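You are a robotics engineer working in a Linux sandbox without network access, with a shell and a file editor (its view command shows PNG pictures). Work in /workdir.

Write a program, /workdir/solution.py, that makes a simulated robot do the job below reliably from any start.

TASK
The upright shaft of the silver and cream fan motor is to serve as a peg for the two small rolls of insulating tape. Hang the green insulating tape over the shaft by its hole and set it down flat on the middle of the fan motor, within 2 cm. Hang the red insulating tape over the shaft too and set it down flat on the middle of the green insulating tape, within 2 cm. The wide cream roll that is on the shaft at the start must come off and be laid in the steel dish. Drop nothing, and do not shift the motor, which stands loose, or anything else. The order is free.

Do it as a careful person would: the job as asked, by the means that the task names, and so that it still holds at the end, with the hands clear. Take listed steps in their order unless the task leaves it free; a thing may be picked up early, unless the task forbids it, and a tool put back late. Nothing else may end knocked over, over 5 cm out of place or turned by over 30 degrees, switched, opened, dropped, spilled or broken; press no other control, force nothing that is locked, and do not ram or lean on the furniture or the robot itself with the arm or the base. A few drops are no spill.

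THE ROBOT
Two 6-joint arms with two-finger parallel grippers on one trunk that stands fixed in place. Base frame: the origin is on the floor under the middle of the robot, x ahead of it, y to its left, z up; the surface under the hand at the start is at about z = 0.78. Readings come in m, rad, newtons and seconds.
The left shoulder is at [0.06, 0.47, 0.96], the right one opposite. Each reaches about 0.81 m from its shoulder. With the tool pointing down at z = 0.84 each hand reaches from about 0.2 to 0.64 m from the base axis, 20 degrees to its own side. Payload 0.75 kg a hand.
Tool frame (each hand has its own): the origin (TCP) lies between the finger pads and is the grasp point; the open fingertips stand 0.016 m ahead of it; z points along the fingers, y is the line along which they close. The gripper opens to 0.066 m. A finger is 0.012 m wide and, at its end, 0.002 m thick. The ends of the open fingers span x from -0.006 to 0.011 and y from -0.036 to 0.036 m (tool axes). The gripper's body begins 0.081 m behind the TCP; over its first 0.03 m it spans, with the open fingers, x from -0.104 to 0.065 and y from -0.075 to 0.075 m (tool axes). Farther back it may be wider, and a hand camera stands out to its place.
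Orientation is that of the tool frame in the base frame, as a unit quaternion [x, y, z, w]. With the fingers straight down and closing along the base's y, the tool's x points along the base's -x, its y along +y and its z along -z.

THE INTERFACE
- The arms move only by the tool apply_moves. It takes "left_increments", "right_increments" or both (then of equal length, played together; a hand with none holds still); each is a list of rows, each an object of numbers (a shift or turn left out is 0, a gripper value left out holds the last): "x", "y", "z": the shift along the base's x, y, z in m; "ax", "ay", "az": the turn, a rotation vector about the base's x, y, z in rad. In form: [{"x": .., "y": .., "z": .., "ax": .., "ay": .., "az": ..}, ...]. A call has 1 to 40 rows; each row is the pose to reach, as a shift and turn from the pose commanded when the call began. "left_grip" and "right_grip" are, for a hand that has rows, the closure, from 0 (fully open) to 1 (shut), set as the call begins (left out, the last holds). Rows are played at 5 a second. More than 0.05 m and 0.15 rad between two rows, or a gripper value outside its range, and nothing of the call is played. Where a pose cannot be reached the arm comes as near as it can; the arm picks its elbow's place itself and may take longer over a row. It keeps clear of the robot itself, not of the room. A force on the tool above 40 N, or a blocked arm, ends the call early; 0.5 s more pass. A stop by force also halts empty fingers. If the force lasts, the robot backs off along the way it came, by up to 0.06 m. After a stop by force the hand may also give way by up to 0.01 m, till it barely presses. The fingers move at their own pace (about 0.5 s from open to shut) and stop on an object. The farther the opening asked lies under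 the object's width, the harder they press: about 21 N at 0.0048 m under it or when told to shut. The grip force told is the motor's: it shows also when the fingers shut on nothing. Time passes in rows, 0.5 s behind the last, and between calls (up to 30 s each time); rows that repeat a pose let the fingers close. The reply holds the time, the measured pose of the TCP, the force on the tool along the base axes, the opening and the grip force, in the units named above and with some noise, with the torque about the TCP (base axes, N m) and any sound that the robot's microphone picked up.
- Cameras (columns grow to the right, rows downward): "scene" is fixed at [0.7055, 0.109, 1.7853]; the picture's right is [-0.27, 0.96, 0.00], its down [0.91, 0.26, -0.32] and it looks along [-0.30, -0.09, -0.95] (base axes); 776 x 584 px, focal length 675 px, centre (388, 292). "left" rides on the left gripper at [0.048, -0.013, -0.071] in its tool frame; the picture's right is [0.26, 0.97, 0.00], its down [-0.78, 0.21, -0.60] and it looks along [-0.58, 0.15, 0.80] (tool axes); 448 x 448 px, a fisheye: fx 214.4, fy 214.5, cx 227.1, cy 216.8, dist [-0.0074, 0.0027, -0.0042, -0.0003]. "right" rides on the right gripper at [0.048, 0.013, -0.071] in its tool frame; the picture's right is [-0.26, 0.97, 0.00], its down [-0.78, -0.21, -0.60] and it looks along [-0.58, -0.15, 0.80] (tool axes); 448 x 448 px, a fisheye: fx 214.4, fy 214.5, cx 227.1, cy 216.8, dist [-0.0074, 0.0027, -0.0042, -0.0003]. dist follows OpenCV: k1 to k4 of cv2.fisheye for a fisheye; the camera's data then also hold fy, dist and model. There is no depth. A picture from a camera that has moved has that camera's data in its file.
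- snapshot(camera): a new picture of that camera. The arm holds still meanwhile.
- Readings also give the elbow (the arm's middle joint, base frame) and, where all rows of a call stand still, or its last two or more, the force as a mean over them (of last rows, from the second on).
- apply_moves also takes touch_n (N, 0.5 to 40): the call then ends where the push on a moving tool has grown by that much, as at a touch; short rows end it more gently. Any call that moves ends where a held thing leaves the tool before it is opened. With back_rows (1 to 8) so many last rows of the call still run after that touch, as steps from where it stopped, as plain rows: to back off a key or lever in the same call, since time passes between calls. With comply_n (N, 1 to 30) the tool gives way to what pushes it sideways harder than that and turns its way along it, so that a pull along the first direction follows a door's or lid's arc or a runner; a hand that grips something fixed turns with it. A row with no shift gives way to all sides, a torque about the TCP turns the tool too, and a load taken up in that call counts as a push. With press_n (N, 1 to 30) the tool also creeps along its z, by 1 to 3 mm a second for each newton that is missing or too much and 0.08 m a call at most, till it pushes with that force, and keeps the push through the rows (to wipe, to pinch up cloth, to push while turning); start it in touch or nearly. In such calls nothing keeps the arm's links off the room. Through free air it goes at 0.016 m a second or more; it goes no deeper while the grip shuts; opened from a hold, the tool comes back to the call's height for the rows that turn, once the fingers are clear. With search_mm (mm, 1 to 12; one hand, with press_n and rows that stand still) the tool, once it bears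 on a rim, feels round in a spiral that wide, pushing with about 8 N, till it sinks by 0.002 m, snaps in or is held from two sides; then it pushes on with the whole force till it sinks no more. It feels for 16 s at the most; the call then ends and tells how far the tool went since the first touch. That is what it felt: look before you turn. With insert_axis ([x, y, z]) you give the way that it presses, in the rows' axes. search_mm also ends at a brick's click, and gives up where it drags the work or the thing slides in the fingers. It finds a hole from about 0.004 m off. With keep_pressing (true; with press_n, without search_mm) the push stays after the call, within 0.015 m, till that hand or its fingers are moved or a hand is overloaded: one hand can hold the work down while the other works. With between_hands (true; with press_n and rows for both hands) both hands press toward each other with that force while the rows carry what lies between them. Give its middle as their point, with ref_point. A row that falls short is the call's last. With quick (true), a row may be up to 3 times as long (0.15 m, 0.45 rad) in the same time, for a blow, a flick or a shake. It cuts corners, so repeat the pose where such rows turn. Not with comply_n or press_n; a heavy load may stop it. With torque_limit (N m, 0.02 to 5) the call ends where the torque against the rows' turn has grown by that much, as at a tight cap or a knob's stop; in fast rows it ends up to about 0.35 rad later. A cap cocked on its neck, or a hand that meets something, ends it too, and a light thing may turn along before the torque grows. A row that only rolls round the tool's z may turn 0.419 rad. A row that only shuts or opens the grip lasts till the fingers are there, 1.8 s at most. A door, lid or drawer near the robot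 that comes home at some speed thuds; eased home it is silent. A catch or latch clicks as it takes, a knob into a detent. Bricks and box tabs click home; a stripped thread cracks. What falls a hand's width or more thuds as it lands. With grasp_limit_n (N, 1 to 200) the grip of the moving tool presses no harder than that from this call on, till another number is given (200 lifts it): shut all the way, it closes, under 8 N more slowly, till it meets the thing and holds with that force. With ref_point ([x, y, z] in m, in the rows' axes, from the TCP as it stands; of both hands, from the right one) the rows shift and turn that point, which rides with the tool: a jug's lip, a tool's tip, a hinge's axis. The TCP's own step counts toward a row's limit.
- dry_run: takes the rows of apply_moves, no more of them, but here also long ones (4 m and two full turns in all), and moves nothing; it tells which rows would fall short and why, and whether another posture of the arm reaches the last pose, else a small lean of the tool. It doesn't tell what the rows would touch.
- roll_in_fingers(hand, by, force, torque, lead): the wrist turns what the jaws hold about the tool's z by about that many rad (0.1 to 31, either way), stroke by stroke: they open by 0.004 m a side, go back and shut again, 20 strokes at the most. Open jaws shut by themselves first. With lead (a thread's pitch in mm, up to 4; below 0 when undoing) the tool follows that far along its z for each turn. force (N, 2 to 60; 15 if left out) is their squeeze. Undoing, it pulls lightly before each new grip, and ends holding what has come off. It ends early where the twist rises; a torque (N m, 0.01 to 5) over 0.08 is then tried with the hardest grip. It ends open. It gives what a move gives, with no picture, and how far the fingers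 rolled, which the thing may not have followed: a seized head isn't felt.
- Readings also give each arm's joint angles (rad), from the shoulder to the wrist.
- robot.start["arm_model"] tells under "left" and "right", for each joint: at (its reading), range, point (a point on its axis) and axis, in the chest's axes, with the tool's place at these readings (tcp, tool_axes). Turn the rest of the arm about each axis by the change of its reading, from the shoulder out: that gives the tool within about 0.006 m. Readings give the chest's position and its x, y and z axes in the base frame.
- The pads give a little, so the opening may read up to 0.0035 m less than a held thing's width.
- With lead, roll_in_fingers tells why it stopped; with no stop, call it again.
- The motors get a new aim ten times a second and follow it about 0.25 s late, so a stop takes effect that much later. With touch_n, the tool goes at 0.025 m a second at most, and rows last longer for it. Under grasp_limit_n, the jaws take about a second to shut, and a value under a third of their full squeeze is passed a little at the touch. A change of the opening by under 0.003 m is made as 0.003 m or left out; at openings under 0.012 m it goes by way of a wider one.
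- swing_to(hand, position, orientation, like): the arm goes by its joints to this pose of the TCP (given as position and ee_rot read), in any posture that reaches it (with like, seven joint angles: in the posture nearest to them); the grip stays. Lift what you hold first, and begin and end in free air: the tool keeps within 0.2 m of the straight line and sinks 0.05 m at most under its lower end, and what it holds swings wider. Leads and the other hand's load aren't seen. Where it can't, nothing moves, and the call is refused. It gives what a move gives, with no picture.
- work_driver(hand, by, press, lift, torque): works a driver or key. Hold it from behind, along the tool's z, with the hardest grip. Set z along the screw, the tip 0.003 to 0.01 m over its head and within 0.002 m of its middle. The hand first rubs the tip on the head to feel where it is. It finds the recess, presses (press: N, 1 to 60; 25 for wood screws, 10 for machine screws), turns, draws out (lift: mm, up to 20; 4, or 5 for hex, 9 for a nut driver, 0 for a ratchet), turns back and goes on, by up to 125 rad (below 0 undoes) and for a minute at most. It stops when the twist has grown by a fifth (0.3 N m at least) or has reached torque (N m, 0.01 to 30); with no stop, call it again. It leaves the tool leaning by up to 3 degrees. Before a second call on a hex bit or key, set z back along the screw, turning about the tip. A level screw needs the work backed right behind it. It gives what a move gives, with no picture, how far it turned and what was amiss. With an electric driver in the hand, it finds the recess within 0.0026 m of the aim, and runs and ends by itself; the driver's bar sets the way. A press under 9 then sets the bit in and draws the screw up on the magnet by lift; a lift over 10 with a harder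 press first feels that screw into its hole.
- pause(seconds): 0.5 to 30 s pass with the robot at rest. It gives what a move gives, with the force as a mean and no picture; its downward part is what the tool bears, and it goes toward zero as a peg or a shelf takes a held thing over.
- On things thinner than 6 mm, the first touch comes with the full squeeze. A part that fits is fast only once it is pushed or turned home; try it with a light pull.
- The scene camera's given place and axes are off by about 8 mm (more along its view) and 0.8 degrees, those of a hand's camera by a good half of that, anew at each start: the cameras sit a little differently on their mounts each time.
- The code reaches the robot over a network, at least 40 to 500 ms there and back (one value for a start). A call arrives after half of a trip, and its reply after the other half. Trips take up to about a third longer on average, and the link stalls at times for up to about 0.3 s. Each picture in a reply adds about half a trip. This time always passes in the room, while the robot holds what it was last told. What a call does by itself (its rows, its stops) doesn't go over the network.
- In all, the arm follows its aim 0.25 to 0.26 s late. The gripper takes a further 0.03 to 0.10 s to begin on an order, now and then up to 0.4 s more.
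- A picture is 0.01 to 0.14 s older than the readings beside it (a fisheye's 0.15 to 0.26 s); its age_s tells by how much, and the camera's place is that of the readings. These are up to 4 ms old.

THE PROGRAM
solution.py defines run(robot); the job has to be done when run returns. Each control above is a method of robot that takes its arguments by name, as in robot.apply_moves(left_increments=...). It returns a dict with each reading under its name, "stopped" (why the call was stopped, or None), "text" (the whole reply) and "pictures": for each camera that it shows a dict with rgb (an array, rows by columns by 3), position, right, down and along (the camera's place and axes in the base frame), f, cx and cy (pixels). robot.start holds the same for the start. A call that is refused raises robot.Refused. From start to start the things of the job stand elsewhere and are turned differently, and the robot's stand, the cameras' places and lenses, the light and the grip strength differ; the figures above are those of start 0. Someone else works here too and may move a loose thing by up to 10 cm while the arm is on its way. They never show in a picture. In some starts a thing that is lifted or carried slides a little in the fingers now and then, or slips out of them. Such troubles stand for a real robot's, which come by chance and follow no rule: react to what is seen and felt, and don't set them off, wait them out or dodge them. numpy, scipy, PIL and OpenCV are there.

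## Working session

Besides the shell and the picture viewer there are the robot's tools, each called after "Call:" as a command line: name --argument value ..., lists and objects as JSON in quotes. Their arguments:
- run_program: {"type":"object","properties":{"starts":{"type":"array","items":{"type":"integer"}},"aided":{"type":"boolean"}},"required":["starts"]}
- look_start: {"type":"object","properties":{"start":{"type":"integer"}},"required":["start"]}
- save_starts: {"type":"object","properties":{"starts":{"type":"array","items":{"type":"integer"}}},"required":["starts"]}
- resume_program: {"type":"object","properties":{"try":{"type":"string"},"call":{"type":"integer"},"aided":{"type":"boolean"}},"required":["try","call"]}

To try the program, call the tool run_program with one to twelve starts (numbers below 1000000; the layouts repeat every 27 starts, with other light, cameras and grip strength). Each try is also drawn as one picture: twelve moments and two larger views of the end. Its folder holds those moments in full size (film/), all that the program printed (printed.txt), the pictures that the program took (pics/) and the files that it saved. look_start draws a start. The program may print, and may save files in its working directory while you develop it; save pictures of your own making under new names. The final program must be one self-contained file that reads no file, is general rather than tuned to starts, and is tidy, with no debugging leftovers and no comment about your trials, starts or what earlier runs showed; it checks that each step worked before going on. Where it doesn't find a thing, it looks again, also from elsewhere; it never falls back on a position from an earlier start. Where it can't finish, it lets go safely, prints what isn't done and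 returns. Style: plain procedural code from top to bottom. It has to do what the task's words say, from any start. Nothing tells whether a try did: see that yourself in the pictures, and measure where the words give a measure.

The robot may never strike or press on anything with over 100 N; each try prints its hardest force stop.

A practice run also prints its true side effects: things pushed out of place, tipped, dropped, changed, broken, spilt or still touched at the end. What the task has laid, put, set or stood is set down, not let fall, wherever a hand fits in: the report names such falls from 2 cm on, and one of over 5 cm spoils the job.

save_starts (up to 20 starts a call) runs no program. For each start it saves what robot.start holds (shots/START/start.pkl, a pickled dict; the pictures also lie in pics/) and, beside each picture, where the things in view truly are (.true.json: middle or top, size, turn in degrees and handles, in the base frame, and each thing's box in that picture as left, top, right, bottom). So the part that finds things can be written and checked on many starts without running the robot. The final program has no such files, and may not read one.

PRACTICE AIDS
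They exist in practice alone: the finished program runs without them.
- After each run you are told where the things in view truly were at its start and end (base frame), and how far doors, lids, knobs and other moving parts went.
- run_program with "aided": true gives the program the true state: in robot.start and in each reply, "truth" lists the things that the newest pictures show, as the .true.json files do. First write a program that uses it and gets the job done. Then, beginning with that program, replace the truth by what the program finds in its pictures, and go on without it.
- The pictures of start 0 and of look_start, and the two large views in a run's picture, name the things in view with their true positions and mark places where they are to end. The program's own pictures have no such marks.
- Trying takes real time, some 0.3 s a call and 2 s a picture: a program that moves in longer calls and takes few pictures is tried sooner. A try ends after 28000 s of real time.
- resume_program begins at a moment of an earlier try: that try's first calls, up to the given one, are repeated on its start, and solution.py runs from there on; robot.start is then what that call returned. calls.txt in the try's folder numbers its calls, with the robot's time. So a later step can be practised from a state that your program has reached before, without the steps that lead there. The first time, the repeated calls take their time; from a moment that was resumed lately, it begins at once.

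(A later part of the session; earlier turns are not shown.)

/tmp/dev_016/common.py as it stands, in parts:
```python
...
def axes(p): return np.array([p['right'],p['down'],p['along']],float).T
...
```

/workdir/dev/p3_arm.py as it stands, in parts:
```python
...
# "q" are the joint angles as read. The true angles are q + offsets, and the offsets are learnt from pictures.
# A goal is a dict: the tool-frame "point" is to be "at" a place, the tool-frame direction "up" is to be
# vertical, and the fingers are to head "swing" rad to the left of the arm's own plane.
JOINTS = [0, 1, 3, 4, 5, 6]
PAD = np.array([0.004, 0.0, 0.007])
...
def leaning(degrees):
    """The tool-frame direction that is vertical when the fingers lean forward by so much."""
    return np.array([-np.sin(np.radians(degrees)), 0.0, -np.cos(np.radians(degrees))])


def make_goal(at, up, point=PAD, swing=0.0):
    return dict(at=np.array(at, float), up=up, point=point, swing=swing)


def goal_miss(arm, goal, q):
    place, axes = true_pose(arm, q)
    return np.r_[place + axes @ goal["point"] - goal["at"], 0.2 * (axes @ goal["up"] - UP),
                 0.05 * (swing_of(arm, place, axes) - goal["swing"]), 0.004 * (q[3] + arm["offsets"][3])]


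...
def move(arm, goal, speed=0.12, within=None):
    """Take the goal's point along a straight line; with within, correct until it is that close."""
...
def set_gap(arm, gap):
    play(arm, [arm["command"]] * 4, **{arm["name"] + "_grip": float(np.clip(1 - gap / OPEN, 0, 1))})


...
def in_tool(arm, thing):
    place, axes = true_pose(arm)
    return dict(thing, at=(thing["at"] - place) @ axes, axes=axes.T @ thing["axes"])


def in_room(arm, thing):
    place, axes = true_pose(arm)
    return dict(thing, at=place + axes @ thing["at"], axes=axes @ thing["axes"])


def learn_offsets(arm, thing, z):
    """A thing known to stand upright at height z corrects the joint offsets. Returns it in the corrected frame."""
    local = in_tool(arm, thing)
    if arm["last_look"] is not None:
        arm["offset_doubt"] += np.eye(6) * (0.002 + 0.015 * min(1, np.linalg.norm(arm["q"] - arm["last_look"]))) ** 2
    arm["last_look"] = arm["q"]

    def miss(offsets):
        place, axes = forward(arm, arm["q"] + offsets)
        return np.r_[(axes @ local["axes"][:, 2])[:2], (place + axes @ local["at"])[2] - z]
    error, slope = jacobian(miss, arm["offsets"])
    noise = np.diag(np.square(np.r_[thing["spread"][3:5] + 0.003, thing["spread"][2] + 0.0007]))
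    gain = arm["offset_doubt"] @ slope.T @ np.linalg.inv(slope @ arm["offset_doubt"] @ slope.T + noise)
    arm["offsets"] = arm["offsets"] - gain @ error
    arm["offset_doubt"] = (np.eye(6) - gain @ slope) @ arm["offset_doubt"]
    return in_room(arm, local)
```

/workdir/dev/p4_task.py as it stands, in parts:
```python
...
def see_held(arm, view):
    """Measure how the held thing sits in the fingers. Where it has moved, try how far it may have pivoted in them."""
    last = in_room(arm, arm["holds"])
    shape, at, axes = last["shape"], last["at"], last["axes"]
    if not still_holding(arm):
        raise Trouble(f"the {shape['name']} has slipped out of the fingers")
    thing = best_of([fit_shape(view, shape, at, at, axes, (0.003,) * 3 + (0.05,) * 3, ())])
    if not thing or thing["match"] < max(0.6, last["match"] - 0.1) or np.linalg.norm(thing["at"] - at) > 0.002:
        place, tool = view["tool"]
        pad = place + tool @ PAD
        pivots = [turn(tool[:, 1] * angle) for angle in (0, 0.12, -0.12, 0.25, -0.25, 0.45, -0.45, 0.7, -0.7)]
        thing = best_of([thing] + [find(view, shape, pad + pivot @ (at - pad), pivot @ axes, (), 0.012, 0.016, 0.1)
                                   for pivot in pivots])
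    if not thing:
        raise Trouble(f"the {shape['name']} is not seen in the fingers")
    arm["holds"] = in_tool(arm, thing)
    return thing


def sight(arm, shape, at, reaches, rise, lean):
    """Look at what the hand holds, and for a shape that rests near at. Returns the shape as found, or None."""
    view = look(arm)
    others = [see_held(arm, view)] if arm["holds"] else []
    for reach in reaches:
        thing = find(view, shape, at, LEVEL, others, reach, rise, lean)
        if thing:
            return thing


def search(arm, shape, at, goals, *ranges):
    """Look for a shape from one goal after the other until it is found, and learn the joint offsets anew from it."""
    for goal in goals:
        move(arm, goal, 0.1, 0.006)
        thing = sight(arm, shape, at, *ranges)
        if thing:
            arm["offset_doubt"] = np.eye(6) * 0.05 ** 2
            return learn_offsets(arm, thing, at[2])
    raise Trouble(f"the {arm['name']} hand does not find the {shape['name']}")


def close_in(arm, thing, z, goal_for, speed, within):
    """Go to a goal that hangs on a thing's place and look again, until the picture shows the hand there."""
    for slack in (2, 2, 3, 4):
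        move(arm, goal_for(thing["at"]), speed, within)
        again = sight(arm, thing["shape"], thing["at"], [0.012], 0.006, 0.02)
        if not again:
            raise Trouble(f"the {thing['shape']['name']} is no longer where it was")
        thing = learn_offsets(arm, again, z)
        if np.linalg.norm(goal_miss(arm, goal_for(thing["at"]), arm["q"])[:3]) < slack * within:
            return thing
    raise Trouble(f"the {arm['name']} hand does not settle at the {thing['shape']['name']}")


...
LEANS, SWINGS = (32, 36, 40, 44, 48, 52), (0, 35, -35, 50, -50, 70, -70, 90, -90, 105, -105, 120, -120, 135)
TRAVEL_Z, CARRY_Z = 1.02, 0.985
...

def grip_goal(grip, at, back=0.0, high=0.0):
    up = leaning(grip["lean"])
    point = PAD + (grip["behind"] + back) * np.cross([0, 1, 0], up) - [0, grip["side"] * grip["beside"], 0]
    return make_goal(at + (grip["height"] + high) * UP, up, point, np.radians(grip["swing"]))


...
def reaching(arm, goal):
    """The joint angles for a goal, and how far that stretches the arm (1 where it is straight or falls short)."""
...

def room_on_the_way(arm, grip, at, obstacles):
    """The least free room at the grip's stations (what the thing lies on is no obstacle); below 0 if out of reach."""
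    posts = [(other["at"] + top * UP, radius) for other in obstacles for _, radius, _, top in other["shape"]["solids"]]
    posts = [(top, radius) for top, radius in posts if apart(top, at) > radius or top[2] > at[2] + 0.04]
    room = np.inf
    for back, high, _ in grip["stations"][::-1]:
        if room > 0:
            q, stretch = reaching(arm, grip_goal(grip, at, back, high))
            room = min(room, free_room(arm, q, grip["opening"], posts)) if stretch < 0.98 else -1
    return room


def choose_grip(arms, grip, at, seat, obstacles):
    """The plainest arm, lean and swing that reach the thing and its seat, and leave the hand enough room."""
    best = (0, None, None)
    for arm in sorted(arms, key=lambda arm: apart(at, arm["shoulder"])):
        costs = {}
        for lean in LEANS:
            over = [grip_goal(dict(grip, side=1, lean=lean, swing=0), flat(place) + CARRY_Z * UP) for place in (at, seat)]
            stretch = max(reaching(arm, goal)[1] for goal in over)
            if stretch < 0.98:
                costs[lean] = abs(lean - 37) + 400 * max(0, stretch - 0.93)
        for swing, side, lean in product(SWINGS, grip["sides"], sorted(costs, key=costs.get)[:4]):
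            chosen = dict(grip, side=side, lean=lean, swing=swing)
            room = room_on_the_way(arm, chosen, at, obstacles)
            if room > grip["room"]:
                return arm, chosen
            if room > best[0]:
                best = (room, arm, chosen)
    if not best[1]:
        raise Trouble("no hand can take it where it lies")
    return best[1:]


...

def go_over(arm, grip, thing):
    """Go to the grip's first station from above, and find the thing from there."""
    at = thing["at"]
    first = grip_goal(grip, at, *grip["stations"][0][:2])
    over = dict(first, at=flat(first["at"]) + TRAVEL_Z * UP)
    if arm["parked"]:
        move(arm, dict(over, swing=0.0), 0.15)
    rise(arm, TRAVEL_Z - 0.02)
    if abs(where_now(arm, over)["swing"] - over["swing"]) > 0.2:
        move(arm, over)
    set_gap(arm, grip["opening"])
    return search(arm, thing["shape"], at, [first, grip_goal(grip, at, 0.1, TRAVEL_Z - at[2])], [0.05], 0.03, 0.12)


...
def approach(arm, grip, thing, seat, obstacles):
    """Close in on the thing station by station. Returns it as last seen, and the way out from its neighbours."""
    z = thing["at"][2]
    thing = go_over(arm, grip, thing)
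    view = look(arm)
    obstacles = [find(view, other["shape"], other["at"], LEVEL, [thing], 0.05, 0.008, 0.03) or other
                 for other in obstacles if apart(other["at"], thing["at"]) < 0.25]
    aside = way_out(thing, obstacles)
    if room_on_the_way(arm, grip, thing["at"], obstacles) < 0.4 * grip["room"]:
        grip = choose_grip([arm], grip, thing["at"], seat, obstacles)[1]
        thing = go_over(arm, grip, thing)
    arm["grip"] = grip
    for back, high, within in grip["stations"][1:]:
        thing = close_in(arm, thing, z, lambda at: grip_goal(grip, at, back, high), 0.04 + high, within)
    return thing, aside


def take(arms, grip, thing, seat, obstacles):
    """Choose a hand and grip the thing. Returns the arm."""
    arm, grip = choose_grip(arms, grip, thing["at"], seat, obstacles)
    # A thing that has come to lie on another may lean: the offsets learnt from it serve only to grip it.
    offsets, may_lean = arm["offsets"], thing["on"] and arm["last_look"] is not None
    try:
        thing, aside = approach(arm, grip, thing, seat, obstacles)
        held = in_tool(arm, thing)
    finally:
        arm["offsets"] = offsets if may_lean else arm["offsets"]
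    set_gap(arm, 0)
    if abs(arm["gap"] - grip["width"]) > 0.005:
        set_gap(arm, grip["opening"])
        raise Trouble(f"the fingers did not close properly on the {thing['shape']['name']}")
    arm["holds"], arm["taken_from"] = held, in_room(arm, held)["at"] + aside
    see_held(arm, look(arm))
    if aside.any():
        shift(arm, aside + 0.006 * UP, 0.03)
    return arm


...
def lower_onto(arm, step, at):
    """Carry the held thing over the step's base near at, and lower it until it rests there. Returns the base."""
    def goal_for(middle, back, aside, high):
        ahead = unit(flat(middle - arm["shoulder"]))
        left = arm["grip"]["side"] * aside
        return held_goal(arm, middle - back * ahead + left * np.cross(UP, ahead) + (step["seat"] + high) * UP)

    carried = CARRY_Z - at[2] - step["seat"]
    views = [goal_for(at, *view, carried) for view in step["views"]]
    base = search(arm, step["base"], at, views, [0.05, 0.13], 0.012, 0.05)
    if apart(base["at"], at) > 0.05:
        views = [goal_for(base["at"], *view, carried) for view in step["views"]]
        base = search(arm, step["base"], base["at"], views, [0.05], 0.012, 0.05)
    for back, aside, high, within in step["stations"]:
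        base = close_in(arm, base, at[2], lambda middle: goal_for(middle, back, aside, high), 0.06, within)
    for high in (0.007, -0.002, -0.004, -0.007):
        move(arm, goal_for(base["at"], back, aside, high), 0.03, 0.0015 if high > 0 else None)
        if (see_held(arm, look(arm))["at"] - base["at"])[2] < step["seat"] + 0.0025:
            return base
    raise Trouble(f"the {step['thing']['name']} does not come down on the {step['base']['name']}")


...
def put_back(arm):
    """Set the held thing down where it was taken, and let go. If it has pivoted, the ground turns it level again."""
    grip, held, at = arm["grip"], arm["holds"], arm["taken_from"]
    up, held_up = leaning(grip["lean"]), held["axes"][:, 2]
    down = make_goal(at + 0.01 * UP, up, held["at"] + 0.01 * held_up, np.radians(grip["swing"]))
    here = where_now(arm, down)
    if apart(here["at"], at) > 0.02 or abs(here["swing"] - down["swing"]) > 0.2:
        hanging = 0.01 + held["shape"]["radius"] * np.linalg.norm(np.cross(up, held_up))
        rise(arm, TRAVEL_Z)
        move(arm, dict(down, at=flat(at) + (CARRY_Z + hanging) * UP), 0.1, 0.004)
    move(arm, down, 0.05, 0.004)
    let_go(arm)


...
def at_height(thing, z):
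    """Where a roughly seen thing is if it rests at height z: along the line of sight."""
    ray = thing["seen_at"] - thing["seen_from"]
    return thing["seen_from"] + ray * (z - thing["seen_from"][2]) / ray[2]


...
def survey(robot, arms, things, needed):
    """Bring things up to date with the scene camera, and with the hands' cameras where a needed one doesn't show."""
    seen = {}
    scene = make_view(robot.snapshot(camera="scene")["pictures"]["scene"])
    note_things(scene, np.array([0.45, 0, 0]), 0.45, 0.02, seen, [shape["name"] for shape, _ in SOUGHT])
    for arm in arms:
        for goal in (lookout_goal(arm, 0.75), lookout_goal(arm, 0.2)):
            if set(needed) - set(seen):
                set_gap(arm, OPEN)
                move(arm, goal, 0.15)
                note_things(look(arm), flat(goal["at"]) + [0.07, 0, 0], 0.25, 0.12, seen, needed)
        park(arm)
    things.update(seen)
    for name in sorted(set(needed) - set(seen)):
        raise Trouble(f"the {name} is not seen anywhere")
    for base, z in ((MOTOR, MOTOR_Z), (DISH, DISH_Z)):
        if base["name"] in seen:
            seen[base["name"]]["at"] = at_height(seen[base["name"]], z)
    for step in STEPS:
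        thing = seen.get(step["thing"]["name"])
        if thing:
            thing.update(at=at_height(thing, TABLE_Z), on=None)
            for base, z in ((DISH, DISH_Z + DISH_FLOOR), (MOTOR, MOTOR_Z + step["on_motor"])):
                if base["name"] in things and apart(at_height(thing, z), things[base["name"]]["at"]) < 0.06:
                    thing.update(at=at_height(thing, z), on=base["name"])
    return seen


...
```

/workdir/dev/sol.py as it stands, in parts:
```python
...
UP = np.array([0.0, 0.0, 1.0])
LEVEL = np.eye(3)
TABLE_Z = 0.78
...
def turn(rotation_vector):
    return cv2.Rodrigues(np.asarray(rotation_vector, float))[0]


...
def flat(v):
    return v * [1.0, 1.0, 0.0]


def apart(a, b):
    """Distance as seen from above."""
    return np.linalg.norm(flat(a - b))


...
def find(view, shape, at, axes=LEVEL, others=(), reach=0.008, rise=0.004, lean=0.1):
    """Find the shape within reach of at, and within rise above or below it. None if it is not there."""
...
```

```bash
cd /workdir; cp -r dev /tmp/dev_018; python - <<'E'
import re
p='dev/p3_arm.py'; s=open(p).read()
s=s.replace('''# A goal is a dict: the tool-frame "point" is to be "at" a place, the tool-frame direction "up" is to be
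# vertical, and the fingers are to head "swing" rad to the left of the arm's own plane.''','''# A goal is a dict: the tool-frame "point" is to be "at" a place, the tool-frame direction "up" is to lie along an
# "axis" (mostly the vertical), and the fingers are to head "swing" rad to the left of the arm's own plane.''')
s=s.replace('''def make_goal(at, up, point=PAD, swing=0.0):
    return dict(at=np.array(at, float), up=up, point=point, swing=swing)''','''def make_goal(at, up, point=PAD, swing=0.0, axis=UP):
    return dict(at=np.array(at, float), up=up, point=point, swing=swing, axis=axis)''')
s=s.replace('0.2 * (axes @ goal["up"] - UP),','0.2 * (axes @ goal["up"] - goal["axis"]),')
s=s.replace('''    """A thing known to stand upright at height z corrects the joint offsets. Returns it in the corrected frame."""
    local = in_tool(arm, thing)
''','''    """A thing known to stand upright at height z corrects the joint offsets. Returns it in the corrected frame."""
    if z is None:
        return thing
    local = in_tool(arm, thing)
''')
open(p,'w').write(s)

p='dev/p4_task.py'; s=open(p).read()
def rep(a,b,n=1):
    global s
    assert s.count(a)==n,(a,s.count(a))
    s=s.replace(a,b)
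rep('''        pivots = [turn(tool[:, 1] * angle) for angle in (0, 0.12, -0.12, 0.25, -0.25, 0.45, -0.45, 0.7, -0.7)]
''','''        pivots = [turn(tool[:, 1] * angle) for angle in (0, 0.12, -0.12, 0.25, -0.25, 0.45, -0.45, 0.7, -0.7)]
        pivots += [turn(np.cross(tool[:, 1], axes[:, 2]) * angle) for angle in (0.07, -0.07)]
''')
rep('''def sight(arm, shape, at, reaches, rise, lean):''','''def sight(arm, shape, at, axes, reaches, rise, lean):''')
rep('''find(view, shape, at, LEVEL, others, reach, rise, lean)''','''find(view, shape, at, axes, others, reach, rise, lean)''')
rep('''def search(arm, shape, at, goals, *ranges):''','''def search(arm, shape, at, z, goals, *ranges):''')
rep('''sight(arm, shape, at, *ranges)''','''sight(arm, shape, at, LEVEL, *ranges)''')
rep('''learn_offsets(arm, thing, at[2])''','''learn_offsets(arm, thing, z)''')
rep('''        move(arm, goal_for(thing["at"]), speed, within)
        again = sight(arm, thing["shape"], thing["at"], [0.012], 0.006, 0.02)''','''        move(arm, goal_for(thing), speed, within)
        again = sight(arm, thing["shape"], thing["at"], thing["axes"], [0.012], 0.006, 0.02)''')
rep('''goal_miss(arm, goal_for(thing["at"]), arm["q"])''','''goal_miss(arm, goal_for(thing), arm["q"])''')
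rep('''def grip_goal(grip, at, back=0.0, high=0.0):
    up = leaning(grip["lean"])
''','''def grip_goal(grip, thing, back=0.0, high=0.0):
    up, axis = leaning(grip["lean"]), thing["axes"][:, 2]
''')
rep('''make_goal(at + (grip["height"] + high) * UP, up, point, np.radians(grip["swing"]))''','''make_goal(thing["at"] + (grip["height"] + high) * axis, up, point, np.radians(grip["swing"]), axis)''')
rep('''def room_on_the_way(arm, grip, at, obstacles):''','''def room_on_the_way(arm, grip, thing, obstacles):''')
rep('''if apart(top, at) > radius or top[2] > at[2] + 0.04]''','''if apart(top, thing["at"]) > radius or top[2] > thing["at"][2] + 0.04]''')
rep('''reaching(arm, grip_goal(grip, at, back, high))''','''reaching(arm, grip_goal(grip, thing, back, high))''')
rep('''def choose_grip(arms, grip, at, seat, obstacles):''','''def choose_grip(arms, grip, thing, seat, obstacles):''')
rep('''    best = (0, None, None)
    for arm in sorted(arms, key=lambda arm: apart(at, arm["shoulder"])):
        costs = {}
        for lean in LEANS:
            over = [grip_goal(dict(grip, side=1, lean=lean, swing=0), flat(place) + CARRY_Z * UP) for place in (at, seat)]
            stretch = max(reaching(arm, goal)[1] for goal in over)
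''','''    best, carried = (0, None, None), [dict(at=flat(at) + CARRY_Z * UP, axes=LEVEL) for at in (thing["at"], seat)]
    for arm in sorted(arms, key=lambda arm: apart(thing["at"], arm["shoulder"])):
        costs = {}
        for lean in LEANS:
            stretch = max(reaching(arm, grip_goal(dict(grip, side=1, lean=lean, swing=0), held))[1] for held in carried)
''')
rep('''room_on_the_way(arm, chosen, at, obstacles)''','''room_on_the_way(arm, chosen, thing, obstacles)''')
rep('''def go_over(arm, grip, thing):
    """Go to the grip's first station from above, and find the thing from there."""
    at = thing["at"]
    first = grip_goal(grip, at, *grip["stations"][0][:2])''','''def go_over(arm, grip, thing, z):
    """Go to the grip's first station from above, and find the thing from there."""
    first = grip_goal(grip, thing, *grip["stations"][0][:2])''')
rep('''    return search(arm, thing["shape"], at, [first, grip_goal(grip, at, 0.1, TRAVEL_Z - at[2])], [0.05], 0.03, 0.12)''','''    second = grip_goal(grip, thing, 0.1, TRAVEL_Z - thing["at"][2])
    return search(arm, thing["shape"], thing["at"], z, [first, second], [0.05], 0.03, 0.12)''')
rep('''    z = thing["at"][2]
    thing = go_over(arm, grip, thing)
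''','''    # A thing that has fallen back onto another may lean: the hand then leans with it, and learns no offsets from it.
    z = None if thing["on"] and arm["last_look"] is not None else thing["at"][2]
    thing = go_over(arm, grip, thing, z)
''')
rep('''    if room_on_the_way(arm, grip, thing["at"], obstacles) < 0.4 * grip["room"]:
        grip = choose_grip([arm], grip, thing["at"], seat, obstacles)[1]
        thing = go_over(arm, grip, thing)''','''    if room_on_the_way(arm, grip, thing, obstacles) < 0.4 * grip["room"]:
        grip = choose_grip([arm], grip, thing, seat, obstacles)[1]
        thing = go_over(arm, grip, thing, z)''')
rep('''lambda at: grip_goal(grip, at, back, high)''','''lambda seen: grip_goal(grip, seen, back, high)''')
rep('''    arm, grip = choose_grip(arms, grip, thing["at"], seat, obstacles)
    # A thing that has come to lie on another may lean: the offsets learnt from it serve only to grip it.
    offsets, may_lean = arm["offsets"], thing["on"] and arm["last_look"] is not None
    try:
        thing, aside = approach(arm, grip, thing, seat, obstacles)
        held = in_tool(arm, thing)
    finally:
        arm["offsets"] = offsets if may_lean else arm["offsets"]
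    set_gap(arm, 0)
''','''    arm, grip = choose_grip(arms, grip, thing, seat, obstacles)
    thing, aside = approach(arm, grip, thing, seat, obstacles)
    held = in_tool(arm, thing)
    held["at"][1] = arm["grip"]["side"] * (grip["width"] / 2 - thing["shape"]["radius"])  # The jaws centre it.
    set_gap(arm, 0)
''')
rep('''    arm["holds"], arm["taken_from"] = held, in_room(arm, held)["at"] + aside
''','''    arm["holds"], arm["taken_from"] = held, dict(thing, at=thing["at"] + aside)
''')
rep('''search(arm, step["base"], at, views, [0.05, 0.13], 0.012, 0.05)''','''search(arm, step["base"], at, at[2], views, [0.05, 0.13], 0.012, 0.05)''')
rep('''search(arm, step["base"], base["at"], views, [0.05], 0.012, 0.05)''','''search(arm, step["base"], base["at"], at[2], views, [0.05], 0.012, 0.05)''')
rep('''lambda middle: goal_for(middle, back, aside, high), 0.06, within)''','''lambda seen: goal_for(seen["at"], back, aside, high), 0.06, within)''')
rep('''    grip, held, at = arm["grip"], arm["holds"], arm["taken_from"]
    up, held_up = leaning(grip["lean"]), held["axes"][:, 2]
    down = make_goal(at + 0.01 * UP, up, held["at"] + 0.01 * held_up, np.radians(grip["swing"]))
''','''    grip, held, at, axis = arm["grip"], arm["holds"], arm["taken_from"]["at"], arm["taken_from"]["axes"][:, 2]
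    up, held_up = leaning(grip["lean"]), held["axes"][:, 2]
    down = make_goal(at + 0.01 * axis, up, held["at"] + 0.01 * held_up, np.radians(grip["swing"]), axis)
''')
rep('''thing.update(at=at_height(thing, TABLE_Z), on=None)''','''thing.update(at=at_height(thing, TABLE_Z), axes=LEVEL, on=None)''')
open(p,'w').write(s)
E
cat dev/build.sh; dev/build.sh; cat /tmp/t.py; grep -n "sol\." dev/summ.py | head
```

```text
#!/bin/bash
cd /workdir/dev; cat p1_geometry.py p2_vision.py p3_arm.py p4_task.py > sol.py
if [ "$1" = final ]; then cp sol.py ../solution.py; else cat sol.py wrap.py > ../solution.py; fi
import sys,time; sys.path.insert(0,'/workdir/dev')
import common, sol
from sol import *
np.set_printoptions(precision=3,suppress=True,linewidth=200)
for i in range(27):
    class R: start=common.start(i)
    arms=[make_arm(R,'left'),make_arm(R,'right')]
    T=common.truth(i); g=lambda n:[np.array(o['centre']) for o in T if o['name']==n]
    tapes=sorted(g('insulating tape'),key=lambda p:p[0])
    motor=dict(shape=MOTOR,at=flat(g('ceiling fan motor')[0])+MOTOR_Z*UP); dish=dict(shape=DISH,at=flat([np.array(o.get('centre',o.get('top'))) for o in T if 'dish' in o['name']][0])+DISH_Z*UP)
    tp=[dict(shape=GREEN,at=flat(t)+TABLE_Z*UP) for t in tapes]
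    t0=time.time(); out=[]
    def ch(*a):
        try:
            arm,grip=choose_grip(arms,*a)
            room=room_on_the_way(arm,grip,a[1],a[3])
            return (arm['name'][0],grip['lean'],grip['swing'],grip['side'],round(room*1000))
        except Trouble as e: return 'NONE'
    out.append(ch(BY_WALL,motor['at'],dish['at']+DISH_FLOOR*UP,tp+[dish,motor]))
    for k,t in enumerate(tp): out.append((t['at'][:2].round(3).tolist(),ch(ACROSS,t['at'],motor['at']+0.01*UP,[motor,dish]+[o for o in tp if o is not t])))
    print(i,motor['at'][:2],out,'%.1f'%(time.time()-t0),flush=True)
```

```bash
cd /workdir; sed -i 's/room=room_on_the_way(arm,grip,a\[1\],a\[3\])/room=room_on_the_way(arm,grip,a[1],a[3])/; s/ch(BY_WALL,motor\[.at.\],/ch(BY_WALL,dict(at=motor["at"],axes=LEVEL),/; s/ch(ACROSS,t\[.at.\],/ch(ACROSS,dict(t,axes=LEVEL),/' /tmp/t.py; timeout 500 python /tmp/t.py | cut -c1-200 | head -8; cat dev/summ.py
```

```text
0 [0.45 0.05] [('l', 36, 0, 1, 7), ([0.425, -0.264], ('r', 40, 0, 1, 24)), ([0.5, -0.122], ('r', 40, 0, 1, 17))] 0.4
1 [0.45 0.05] [('l', 36, 0, 1, 7), ([0.309, -0.15], ('r', 40, 70, 1, 19)), ([0.504, -0.106], ('r', 40, 0, 1, 34))] 0.7
2 [0.45 0.05] [('l', 36, 0, 1, 7), ([0.312, -0.182], ('r', 40, 70, 1, 13)), ([0.498, -0.158], ('r', 40, 0, 1, 39))] 0.6
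3 [0.45 0.05] [('l', 36, 0, 1, 7), ([0.368, -0.218], ('r', 40, 35, 1, 15)), ([0.471, -0.124], ('r', 36, 0, 1, 16))] 0.5
4 [0.4  0.05] [('l', 36, 0, 1, 7), ([0.365, -0.246], ('r', 32, 35, 1, 15)), ([0.453, -0.088], ('r', 36, 0, 1, 18))] 0.6
5 [0.5  0.05] [('l', 36, 0, 1, 7), ([0.426, -0.237], ('r', 44, 0, 1, 17)), ([0.543, -0.088], ('r', 48, 0, 1, 12))] 0.5
6 [0.45 0.1 ] [('l', 36, 0, 1, 7), ([0.328, -0.064], ('r', 48, 50, 1, 21)), ([0.495, -0.043], ('r', 48, 0, 1, 30))] 0.7
7 [0.45 0.1 ] [('l', 36, 0, 1, 7), ([0.347, -0.116], ('r', 48, 50, 1, 26)), ([0.497, -0.082], ('r', 48, 0, 1, 12))] 0.7
"""summ.py prefix : compact summary of runs"""
import sys,glob,re,pickle,numpy as np
sys.path.insert(0,'/workdir/dev')
for d in sorted(sum([glob.glob(f'/workdir/runs/{p}_start*') for p in sys.argv[1:]],[]),key=lambda d:(d.split('/')[-1][:3],int(d.split('start')[-1]))):
    try: L=open(d+'/log.txt').read().split('\n'); R=pickle.load(open(d+'/rec.pkl','rb'))[0]
    except Exception as e: print(d,'no log'); continue
    ev=[]
    for l in L:
        if 'GRIP' in l: m=re.search(r"GRIP (\w).*'lean': (\d+), 'swing': (-?\d+)",l); ev.append('%s%s/%s'%m.groups()+('m' if "'side': -1" in l else ''))
        elif 'PRINT' in l and 'Done' not in l: ev.append('[%s %s]'%(l.split()[0],l.split('PRINT')[1].replace('Starting the step afresh, because','A:').replace('Trying again, because','T:').strip()[:70]))
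        elif 'SOUND' in l or 'Traceback' in l or 'mount False' in l: ev.append('<%s>'%l.strip()[:110])
    low={}; slides=[]; last=None
    for r in R:
        f=r['fit']
        if not f: continue
        hand='tool' in r['view']; held=hand and len(r['args'][2])==3 and r['args'][2][2]>=0.2
        if hand and not held and r['args'][2][:1]==(0.04,): continue
        k=('H' if held else 'h' if hand else 's')+r['name'][0]
        if k not in low or f['match']<low[k][0]: low[k]=(f['match'],r['n'])
        if held:
            dd=np.linalg.norm(f['at']-r['args'][0]); a=np.degrees(np.arccos(min(1,f['axes'][:,2]@r['args'][1][:,2])))
            if dd>0.007 or a>5: slides.append('#%d%s %.0fmm %.0fd'%(r['n'],r['name'][0],dd*1000,a))
    print(d.split('/')[-1],L[-2].split()[0],'calls',' '.join(ev),'| low',' '.join('%s%.2f#%d'%(k,*v) for k,v in sorted(low.items()) if v[0]<0.62),'| slides',', '.join(slides))
```

Call:
run_program --starts '[34,8,28,32,61,35,62,59]' --aided true

```text
start 34: the program ran to its end; ended at 247 s after 173 calls; force stops 0; side effects: none; picture: runs/019_start34/film.png
truly, at the start (base frame, m): masking tape middle [0.45, 0.1, 0.864], turned -90.0 degrees; screw dish top [0.632, 0.413, 0.796], turned -27.0 degrees; insulating tape middle [0.347, -0.116, 0.789], turned -131.0 degrees; ceiling fan motor middle [0.45, 0.1, 0.821], turned -90.0 degrees; insulating tape middle [0.497, -0.082, 0.789], turned 52.0 degrees; fan motor shaft middle [0.45, 0.1, 0.911], turned to -0.0 degrees (shut 0.0, open 360.0)
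truly, at the end (base frame, m): masking tape middle [0.632, 0.412, 0.808], turned -64.0 degrees; screw dish top [0.632, 0.413, 0.796], turned -27.0 degrees; insulating tape middle [0.451, 0.1, 0.872], turned -147.0 degrees; ceiling fan motor middle [0.45, 0.1, 0.821], turned -90.0 degrees; insulating tape middle [0.452, 0.101, 0.891], turned 75.0 degrees; test socket switch middle [0.623, -0.673, 0.834], turned to -9.0 degrees (shut -9.0, open 9.0); steel parts dish middle [0.632, 0.413, 0.803], turned -27.0 degrees; router supply switch middle [0.623, -0.735, 0.834], turned to -9.0 degrees (shut -9.0, open 9.0)
truly, parts that move: fan motor shaft turns from 0 (shut) to 360 (open) degrees: -0 at the start, -0 to -0 on the way, 0 at the end; test socket switch turns from -9 (shut) to 9 (open) degrees: -9 at the start, -9 to -9 on the way, -9 at the end; router supply switch turns from -9 (shut) to 9 (open) degrees: -9 at the start, -9 to -9 on the way, -9 at the end; steel terminal screw turns from 0 (shut) to 1080 (open) degrees: 0 at the start, 0 to 0 on the way, 0 at the end; brass terminal screw turns from 0 (shut) to 1080 (open) degrees: 360 at the start, 360 to 360 on the way, 360 at the end; bit case lid turns from 0 (shut) to 165 (open) degrees: -0 at the start, -0 to -0 on the way, -0 at the end; large fibre router front antenna turns from 4 (shut) to 95 (open) degrees: 4.4 at the start, 4.4 to 4.4 on the way, 4.4 at the end; pliers handle turns from 0 (shut) to 32 (open) degrees: 0 at the start, 0 to 0 on the way, 0 at the end
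Starting the step afresh, because the arm was stopped in row 5 (right hand): the held thing left the tool; the commanded pose is now the measured one.
Done: the cream roll lies in the dish, the green tape on the motor and the red tape on the green one.

start 8: the program ran to its end; ended at 323 s after 218 calls; force stops 0; side effects: none; picture: runs/019_start8/film.png
truly, at the start (base frame, m): masking tape middle [0.45, 0.05, 0.864], turned -90.0 degrees; screw dish top [0.593, 0.239, 0.796], turned -76.0 degrees; insulating tape middle [0.375, -0.136, 0.789], turned -57.0 degrees; ceiling fan motor middle [0.45, 0.05, 0.821], turned -90.0 degrees; insulating tape middle [0.485, -0.079, 0.789], turned 86.0 degrees; fan motor shaft middle [0.45, 0.05, 0.911], turned to -0.0 degrees (shut 0.0, open 360.0); steel parts dish middle [0.593, 0.239, 0.803], turned -76.0 degrees
truly, at the end (base frame, m): masking tape middle [0.591, 0.239, 0.808], turned -73.0 degrees; screw dish top [0.593, 0.239, 0.796], turned -76.0 degrees; insulating tape middle [0.449, 0.05, 0.872], turned -73.0 degrees; ceiling fan motor middle [0.45, 0.05, 0.821], turned -90.0 degrees; insulating tape middle [0.451, 0.051, 0.891], turned 98.0 degrees; test socket switch middle [0.623, -0.723, 0.834], turned to -9.0 degrees (shut -9.0, open 9.0); steel parts dish middle [0.593, 0.239, 0.803], turned -76.0 degrees
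truly, parts that move: fan motor shaft turns from 0 (shut) to 360 (open) degrees: -0 at the start, -0 to -0 on the way, -0 at the end; test socket switch turns from -9 (shut) to 9 (open) degrees: -9 at the start, -9 to -9 on the way, -9 at the end; steel terminal screw turns from 0 (shut) to 1080 (open) degrees: 0 at the start, 0 to 0 on the way, 0 at the end; brass terminal screw turns from 0 (shut) to 1080 (open) degrees: 360 at the start, 360 to 360 on the way, 360 at the end; bit case lid turns from 0 (shut) to 165 (open) degrees: -0 at the start, -0 to -0 on the way, -0 at the end; iron thermostat dial turns from 0 (shut) to 240 (open) degrees: 0 at the start, 0 to 0 on the way, 0 at the end
Starting the step afresh, because the arm was stopped in row 10 (right hand): the held thing left the tool; the commanded pose is now the measured one.
Starting the step afresh, because the arm was stopped in row 4 (right hand): the held thing left the tool; the commanded pose is now the measured one.
Starting the step afresh, because the red tape has slid to the fingertips.
Done: the cream roll lies in the dish, the green tape on the motor and the red tape on the green one.

start 28: the program ran to its end; ended at 250 s after 160 calls; force stops 0; side effects: none; picture: runs/019_start28/film.png
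truly, at the start (base frame, m): masking tape middle [0.45, 0.05, 0.864], turned -90.0 degrees; screw dish top [0.594, 0.331, 0.796], turned -174.0 degrees; insulating tape middle [0.309, -0.15, 0.789], turned 72.0 degrees; ceiling fan motor middle [0.45, 0.05, 0.821], turned -90.0 degrees; insulating tape middle [0.504, -0.106, 0.789], turned -89.0 degrees; fan motor shaft middle [0.45, 0.05, 0.911], turned to -0.0 degrees (shut 0.0, open 360.0); steel parts dish middle [0.594, 0.331, 0.803], turned -174.0 degrees
truly, at the end (base frame, m): masking tape middle [0.592, 0.329, 0.808], turned -67.0 degrees; screw dish top [0.594, 0.331, 0.796], turned -174.0 degrees; insulating tape middle [0.45, 0.051, 0.872], turned 18.0 degrees; ceiling fan motor middle [0.45, 0.05, 0.821], turned -90.0 degrees; insulating tape middle [0.451, 0.051, 0.891], turned -75.0 degrees; steel parts dish middle [0.594, 0.331, 0.803], turned -174.0 degrees; test socket switch middle [0.623, -0.723, 0.834], turned to -9.0 degrees (shut -9.0, open 9.0)
truly, parts that move: fan motor shaft turns from 0 (shut) to 360 (open) degrees: -0 at the start, -0 to -0 on the way, -0 at the end; test socket switch turns from -9 (shut) to 9 (open) degrees: -9 at the start, -9 to -9 on the way, -9 at the end; steel terminal screw turns from 0 (shut) to 1080 (open) degrees: 0 at the start, 0 to 0 on the way, 0 at the end; brass terminal screw turns from 0 (shut) to 1080 (open) degrees: 360 at the start, 360 to 360 on the way, 360 at the end; bit case lid turns from 0 (shut) to 165 (open) degrees: -0 at the start, -0 to -0 on the way, -0 at the end; large fibre router front antenna turns from 4 (shut) to 95 (open) degrees: 4.4 at the start, 4.4 to 4.4 on the way, 4.4 at the end
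Starting the step afresh, because the red tape is no longer where it was.
Done: the cream roll lies in the dish, the green tape on the motor and the red tape on the green one.

start 32: the program ran to its end; ended at 277 s after 203 calls; force stops 0; side effects: none; picture: runs/019_start32/film.png
truly, at the start (base frame, m): masking tape middle [0.5, 0.05, 0.864], turned -90.0 degrees; screw dish top [0.639, 0.34, 0.796], turned -88.0 degrees; insulating tape middle [0.426, -0.237, 0.789], turned -163.0 degrees; ceiling fan motor middle [0.5, 0.05, 0.821], turned -90.0 degrees; insulating tape middle [0.543, -0.088, 0.789], turned -118.0 degrees; fan motor shaft middle [0.5, 0.05, 0.911], turned to -0.0 degrees (shut 0.0, open 360.0)
truly, at the end (base frame, m): masking tape middle [0.637, 0.337, 0.808], turned -61.0 degrees; screw dish top [0.639, 0.34, 0.796], turned -88.0 degrees; insulating tape middle [0.5, 0.05, 0.872], turned -144.0 degrees; ceiling fan motor middle [0.5, 0.05, 0.821], turned -90.0 degrees; insulating tape middle [0.5, 0.05, 0.891], turned -110.0 degrees; steel parts dish middle [0.639, 0.34, 0.803], turned -88.0 degrees; test socket switch middle [0.673, -0.723, 0.834], turned to -9.0 degrees (shut -9.0, open 9.0)
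truly, parts that move: fan motor shaft turns from 0 (shut) to 360 (open) degrees: -0 at the start, -0 to -0 on the way, 0 at the end; test socket switch turns from -9 (shut) to 9 (open) degrees: -9 at the start, -9 to -9 on the way, -9 at the end; steel terminal screw turns from 0 (shut) to 1080 (open) degrees: 0 at the start, 0 to 0 on the way, 0 at the end; brass terminal screw turns from 0 (shut) to 1080 (open) degrees: 360 at the start, 360 to 360 on the way, 360 at the end; bit case lid turns from 0 (shut) to 165 (open) degrees: -0 at the start, -0 to -0 on the way, -0 at the end; large fibre router front antenna turns from 4 (shut) to 95 (open) degrees: 4.4 at the start, 4.4 to 4.4 on the way, 4.4 at the end; pliers handle turns from 0 (shut) to 32 (open) degrees: 0 at the start, 0 to 0 on the way, 0 at the end
Starting the step afresh, because the arm was stopped in row 7 (left hand): the held thing left the tool; the commanded pose is now the measured one.
Trying again, because the right hand cannot reach [0.5 0.1 1. ].
Trying again, because the right hand cannot reach [0.5 0.1 1. ].
Starting the step afresh, because the right hand cannot reach [0.5 0.1 1. ].
Done: the cream roll lies in the dish, the green tape on the motor and the red tape on the green one.

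start 61: the program ran to its end; ended at 205 s after 147 calls; force stops 0; side effects: none; picture: runs/019_start61/film.png
truly, at the start (base frame, m): masking tape middle [0.45, 0.1, 0.864], turned -90.0 degrees; screw dish top [0.632, 0.413, 0.796], turned -27.0 degrees; insulating tape middle [0.347, -0.116, 0.789], turned -131.0 degrees; ceiling fan motor middle [0.45, 0.1, 0.821], turned -90.0 degrees; insulating tape middle [0.497, -0.082, 0.789], turned 52.0 degrees; fan motor shaft middle [0.45, 0.1, 0.911], turned to -0.0 degrees (shut 0.0, open 360.0); steel parts dish middle [0.632, 0.413, 0.803], turned -27.0 degrees
truly, at the end (base frame, m): masking tape middle [0.631, 0.411, 0.808], turned -63.0 degrees; screw dish top [0.632, 0.413, 0.796], turned -27.0 degrees; insulating tape middle [0.45, 0.102, 0.872], turned -153.0 degrees; ceiling fan motor middle [0.45, 0.1, 0.821], turned -90.0 degrees; insulating tape middle [0.451, 0.101, 0.891], turned 66.0 degrees; test socket switch middle [0.623, -0.673, 0.834], turned to -9.0 degrees (shut -9.0, open 9.0); steel parts dish middle [0.632, 0.413, 0.803], turned -27.0 degrees; router supply switch middle [0.623, -0.735, 0.834], turned to -9.0 degrees (shut -9.0, open 9.0)
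truly, parts that move: fan motor shaft turns from 0 (shut) to 360 (open) degrees: -0 at the start, -0 to -0 on the way, -0 at the end; test socket switch turns from -9 (shut) to 9 (open) degrees: -9 at the start, -9 to -9 on the way, -9 at the end; router supply switch turns from -9 (shut) to 9 (open) degrees: -9 at the start, -9 to -9 on the way, -9 at the end; steel terminal screw turns from 0 (shut) to 1080 (open) degrees: 0 at the start, 0 to 0 on the way, 0 at the end; brass terminal screw turns from 0 (shut) to 1080 (open) degrees: 360 at the start, 360 to 360 on the way, 360 at the end; bit case lid turns from 0 (shut) to 165 (open) degrees: -0 at the start, -0 to -0 on the way, -0 at the end; large fibre router front antenna turns from 4 (shut) to 95 (open) degrees: 4.4 at the start, 4.4 to 4.4 on the way, 4.4 at the end; pliers handle turns from 0 (shut) to 32 (open) degrees: 0 at the start, 0 to 0 on the way, 0 at the end
Done: the cream roll lies in the dish, the green tape on the motor and the red tape on the green one.

start 35: the program ran to its end; ended at 223 s after 148 calls; force stops 0; side effects: none; picture: runs/019_start35/film.png
truly, at the start (base frame, m): masking tape middle [0.45, 0.05, 0.864], turned -90.0 degrees; screw dish top [0.593, 0.239, 0.796], turned -76.0 degrees; insulating tape middle [0.375, -0.136, 0.789], turned -57.0 degrees; ceiling fan motor middle [0.45, 0.05, 0.821], turned -90.0 degrees; insulating tape middle [0.485, -0.079, 0.789], turned 86.0 degrees; fan motor shaft middle [0.45, 0.05, 0.911], turned to -0.0 degrees (shut 0.0, open 360.0); steel parts dish middle [0.593, 0.239, 0.803], turned -76.0 degrees
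truly, at the end (base frame, m): masking tape middle [0.591, 0.237, 0.808], turned -75.0 degrees; screw dish top [0.593, 0.239, 0.796], turned -76.0 degrees; insulating tape middle [0.451, 0.05, 0.872], turned -82.0 degrees; ceiling fan motor middle [0.45, 0.05, 0.821], turned -90.0 degrees; insulating tape middle [0.451, 0.052, 0.891], turned 98.0 degrees; test socket switch middle [0.623, -0.723, 0.834], turned to -9.0 degrees (shut -9.0, open 9.0)
truly, parts that move: fan motor shaft turns from 0 (shut) to 360 (open) degrees: -0 at the start, -0 to -0 on the way, -0 at the end; test socket switch turns from -9 (shut) to 9 (open) degrees: -9 at the start, -9 to -9 on the way, -9 at the end; steel terminal screw turns from 0 (shut) to 1080 (open) degrees: 0 at the start, 0 to 0 on the way, 0 at the end; brass terminal screw turns from 0 (shut) to 1080 (open) degrees: 360 at the start, 360 to 360 on the way, 360 at the end; bit case lid turns from 0 (shut) to 165 (open) degrees: -0 at the start, -0 to -0 on the way, -0 at the end; pliers handle turns from 0 (shut) to 32 (open) degrees: 0 at the start, 0 to 0 on the way, 0 at the end
Starting the step afresh, because the green tape is no longer where it was.
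Done: the cream roll lies in the dish, the green tape on the motor and the red tape on the green one.

start 62: the program ran to its end; ended at 504 s after 324 calls; force stops 1, the hardest at 40 N; side effects: screw dish was pushed out of place; picture: runs/019_start62/film.png
truly, at the start (base frame, m): masking tape middle [0.45, 0.05, 0.864], turned -90.0 degrees; screw dish top [0.593, 0.239, 0.796], turned -76.0 degrees; insulating tape middle [0.375, -0.136, 0.789], turned -57.0 degrees; ceiling fan motor middle [0.45, 0.05, 0.821], turned -90.0 degrees; insulating tape middle [0.485, -0.079, 0.789], turned 86.0 degrees; fan motor shaft middle [0.45, 0.05, 0.911], turned to -0.0 degrees (shut 0.0, open 360.0); steel parts dish middle [0.593, 0.239, 0.803], turned -76.0 degrees
truly, at the end (base frame, m): masking tape middle [0.618, 0.269, 0.808], turned -53.0 degrees; screw dish top [0.62, 0.272, 0.796], turned -28.0 degrees; insulating tape middle [0.451, 0.048, 0.872], turned -52.0 degrees; ceiling fan motor middle [0.45, 0.05, 0.821], turned -90.0 degrees; insulating tape middle [0.454, 0.048, 0.891], turned 99.0 degrees; test socket switch middle [0.623, -0.723, 0.834], turned to -9.0 degrees (shut -9.0, open 9.0); steel parts dish middle [0.62, 0.272, 0.803], turned -28.0 degrees
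truly, parts that move: fan motor shaft turns from 0 (shut) to 360 (open) degrees: -0 at the start, -0 to -0 on the way, 0 at the end; test socket switch turns from -9 (shut) to 9 (open) degrees: -9 at the start, -9 to -9 on the way, -9 at the end; steel terminal screw turns from 0 (shut) to 1080 (open) degrees: 0 at the start, 0 to 0 on the way, 0 at the end; brass terminal screw turns from 0 (shut) to 1080 (open) degrees: 360 at the start, 360 to 360 on the way, 360 at the end; bit case lid turns from 0 (shut) to 165 (open) degrees: -0 at the start, -0 to -0 on the way, -0 at the end; iron thermostat dial turns from 0 (shut) to 240 (open) degrees: 0 at the start, 0 to 0 on the way, 0 at the end; large fibre router front antenna turns from 4 (shut) to 95 (open) degrees: 4.4 at the start, 4.4 to 4.4 on the way, 4.4 at the end
Starting the step afresh, because the cream roll is not laid in the steel dish any more.
Starting the step afresh, because the red tape does not lie on the green one, over the shaft any more.
Starting the step afresh, because the cream roll is no longer where it was.
Starting the step afresh, because the cream roll is no longer where it was.
Starting the step afresh, because the cream roll is no longer where it was.
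Starting the step afresh, because the left hand does not settle at the cream roll.
Starting the step afresh, because the arm was stopped in row 2 (left hand): the force on the tool passed its limit at 40 N (the readings are from after the stop); the commanded pose is now the measured one.
Done: the cream roll lies in the dish, the green tape on the motor and the red tape on the green one.

start 59: the program ran to its end; ended at 237 s after 148 calls; force stops 0; side effects: none; picture: runs/019_start59/film.png
truly, at the start (base frame, m): masking tape middle [0.5, 0.05, 0.864], turned -90.0 degrees; screw dish top [0.639, 0.34, 0.796], turned -88.0 degrees; insulating tape middle [0.426, -0.237, 0.789], turned -163.0 degrees; ceiling fan motor middle [0.5, 0.05, 0.821], turned -90.0 degrees; insulating tape middle [0.543, -0.088, 0.789], turned -118.0 degrees; fan motor shaft middle [0.5, 0.05, 0.911], turned to -0.0 degrees (shut 0.0, open 360.0)
truly, at the end (base frame, m): masking tape middle [0.643, 0.339, 0.808], turned -63.0 degrees; screw dish top [0.641, 0.341, 0.796], turned -86.0 degrees; insulating tape middle [0.502, 0.05, 0.872], turned -145.0 degrees; ceiling fan motor middle [0.5, 0.05, 0.821], turned -90.0 degrees; insulating tape middle [0.501, 0.052, 0.891], turned -112.0 degrees; steel parts dish middle [0.641, 0.341, 0.803], turned -86.0 degrees; test socket switch middle [0.673, -0.723, 0.834], turned to -9.0 degrees (shut -9.0, open 9.0)
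truly, parts that move: fan motor shaft turns from 0 (shut) to 360 (open) degrees: -0 at the start, -0 to -0 on the way, 0 at the end; test socket switch turns from -9 (shut) to 9 (open) degrees: -9 at the start, -9 to -9 on the way, -9 at the end; steel terminal screw turns from 0 (shut) to 1080 (open) degrees: 0 at the start, 0 to 0 on the way, 0 at the end; brass terminal screw turns from 0 (shut) to 1080 (open) degrees: 360 at the start, 360 to 360 on the way, 360 at the end; bit case lid turns from 0 (shut) to 165 (open) degrees: -0 at the start, -0 to -0 on the way, -0 at the end; large fibre router front antenna turns from 4 (shut) to 95 (open) degrees: 4.4 at the start, 4.4 to 4.4 on the way, 4.4 at the end; pliers handle turns from 0 (shut) to 32 (open) degrees: 0 at the start, 0 to 0 on the way, 0 at the end
Done: the cream roll lies in the dish, the green tape on the motor and the red tape on the green one.
```

```bash
cd /workdir; python dev/summ.py 019 | cut -c1-420; grep -n "PRINT\|GRIP" runs/019_start62/log.txt | cut -c1-150; grep -B7 "any more" runs/019_start62/log.txt | cut -c1-200
```

```text
019_start8 218 calls l36/0 r36/0 [69 A: the arm was stopped in row 10 (right hand): the held thing left the] r36/0 r44/0 [140 A: the arm was stopped in row 4 (right hand): the held thing left the ] r36/0 [158 A: the red tape has slid to the fingertips.] r36/0 | low hc0.51#33 hf0.57#87 hg0.59#71 hr0.54#133 | slides 
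019_start28 160 calls l36/0 r44/50 r44/70 r44/0 [109 A: the red tape is no longer where it was.] r44/0 | low hc0.51#14 | slides 
019_start32 203 calls l36/0 [24 A: the arm was stopped in row 7 (left hand): the held thing left the t] l36/0 r48/0 r40/0 [99 T: the right hand cannot reach [0.5 0.1 1. ].] [103 T: the right hand cannot reach [0.5 0.1 1. ].] [107 A: the right hand cannot reach [0.5 0.1 1. ].] r48/0 r44/0 r52/0 | low hg0.52#76 | slides 
019_start34 173 calls l36/0 r52/35 r52/0 [115 A: the arm was stopped in row 5 (right hand): the held thing left the ] r52/0 | low hc0.52#24 hr0.53#89 | slides 
019_start35 148 calls l36/0 r36/0 [52 A: the green tape is no longer where it was.] r40/35 r40/0 | low hc0.51#34 | slides 
019_start59 148 calls l36/0 r40/0 r44/0 | low hc0.54#24 hf0.54#74 hr0.50#79 | slides 
019_start61 147 calls l36/0 r48/35 r48/0 | low hf0.56#52 | slides 
019_start62 324 calls l36/0 r40/0 r40/0 [139 A: the cream roll is not laid in the steel dish any more.] [140 A: the red tape does not lie on the green one, over the shaft any more] l36/0 [150 A: the cream roll is no longer where it was.] l36/0 [169 A: the cream roll is no longer where it was.] l36/0 [186 A: the cream roll is no longer where it was.] l36/0 [213 A: the left hand does not settle at the cream roll.] l36/
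9:   5    6.0 GRIP left {'lean': 36, 'swing': 0, 'side': 1} cpu 0.1
100:  47   69.1 GRIP right {'lean': 40, 'swing': 0, 'side': 1} cpu 0.2
166:  89  132.0 GRIP right {'lean': 40, 'swing': 0, 'side': 1} cpu 0.1
258: 139  208.4 PRINT Starting the step afresh, because the cream roll is not laid in the steel dish any more.
264: 140  208.4 PRINT Starting the step afresh, because the red tape does not lie on the green one, over the shaft any more.
270: 141  208.4 GRIP left {'lean': 36, 'swing': 0, 'side': 1} cpu 0.1
283: 150  248.4 PRINT Starting the step afresh, because the cream roll is no longer where it was.
290: 153  252.5 GRIP left {'lean': 36, 'swing': 0, 'side': 1} cpu 0.1
311: 169  276.3 PRINT Starting the step afresh, because the cream roll is no longer where it was.
319: 172  281.9 GRIP left {'lean': 36, 'swing': 0, 'side': 1} cpu 0.1
338: 186  308.0 PRINT Starting the step afresh, because the cream roll is no longer where it was.
346: 189  313.5 GRIP left {'lean': 36, 'swing': 0, 'side': 1} cpu 0.1
378: 213  347.0 PRINT Starting the step afresh, because the left hand does not settle at the cream roll.
386: 216  352.4 GRIP left {'lean': 36, 'swing': 0, 'side': 1} cpu 0.1
401: 229  377.0 PRINT Starting the step afresh, because the arm was stopped in row 2 (left hand): the force on the tool passed its limit at 40 N (the 
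409: 232  382.1 GRIP left {'lean': 36, 'swing': 0, 'side': 1} cpu 0.1
488: 284  450.2 GRIP left {'lean': 36, 'swing': 0, 'side': 1} cpu 0.1
553: 324  503.8 PRINT Done: the cream roll lies in the dish, the green tape on the motor and the red tape on the green one.
 136  203.8   #130 find fan motor m0.78 at [456.6  54.3 852. ] tilt [-0.1  0.1] sd [0.2 0.2 0.4 0.4 0.3] d [ 1.5 -0.3 -0.1] tool [ 20.1  -0.3 103.3]
 137  206.0 move r [ 432.7   23.5 1000. ] miss [-1.5 -2.1 -1.8] [0.4 0.4] n 1 q [0.92, 0.54, 1.06, -0.0, 1.0, 0.01]
 139  208.4   #131 find red tape m0.83 at [459.2  43.1 883.8] tilt [0.3 0.6] sd [0.7 1.  3.5 0.9 0.9] d [ 9.2 43.1 53.8] tool 
 139  208.4   #132 find green tape none d  tool 
 139  208.4   #133 find cream roll m0.76 at [603.  235.2 851.3] tilt [0.  0.1] sd [0.5 0.5 2.9 1.1 1.1] d [153.  235.2  21.3] tool 
 139  208.4   #134 find fan motor m0.55 at [641.3 252.1 845.7] tilt [-2.4  0.1] sd [0.4 0.5 7.1 0.6 0.5] d [191.3 252.1  -6.3] tool 
 139  208.4   #135 find steel dish m0.97 at [604.8 234.8 809.7] tilt [ 0.2 -0.3] sd [0.4 0.3 2.2 0.7 0.8] d [154.8 234.8  27.7] tool 
 139  208.4 PRINT Starting the step afresh, because the cream roll is not laid in the steel dish any more.
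 140  208.4   #136 find red tape m0.83 at [459.1  43.1 883.7] tilt [0.3 0.6] sd [0.7 1.  3.5 0.9 0.9] d [ 9.1 43.1 53.7] tool 
 140  208.4   #137 find green tape none d  tool 
 140  208.4   #138 find cream roll m0.74 at [603.1 235.2 850.1] tilt [0.  0.1] sd [0.5 0.5 2.9 1.1 1.1] d [153.1 235.2  20.1] tool 
 140  208.4   #139 find fan motor none d  tool 
 140  208.4   #140 find steel dish m0.98 at [604.8 234.8 809.9] tilt [ 0.2 -0.3] sd [0.3 0.3 2.  0.7 0.7] d [154.8 234.8  27.9] tool 
 140  208.4 PRINT Starting the step afresh, because the red tape does not lie on the green one, over the shaft any more.
```

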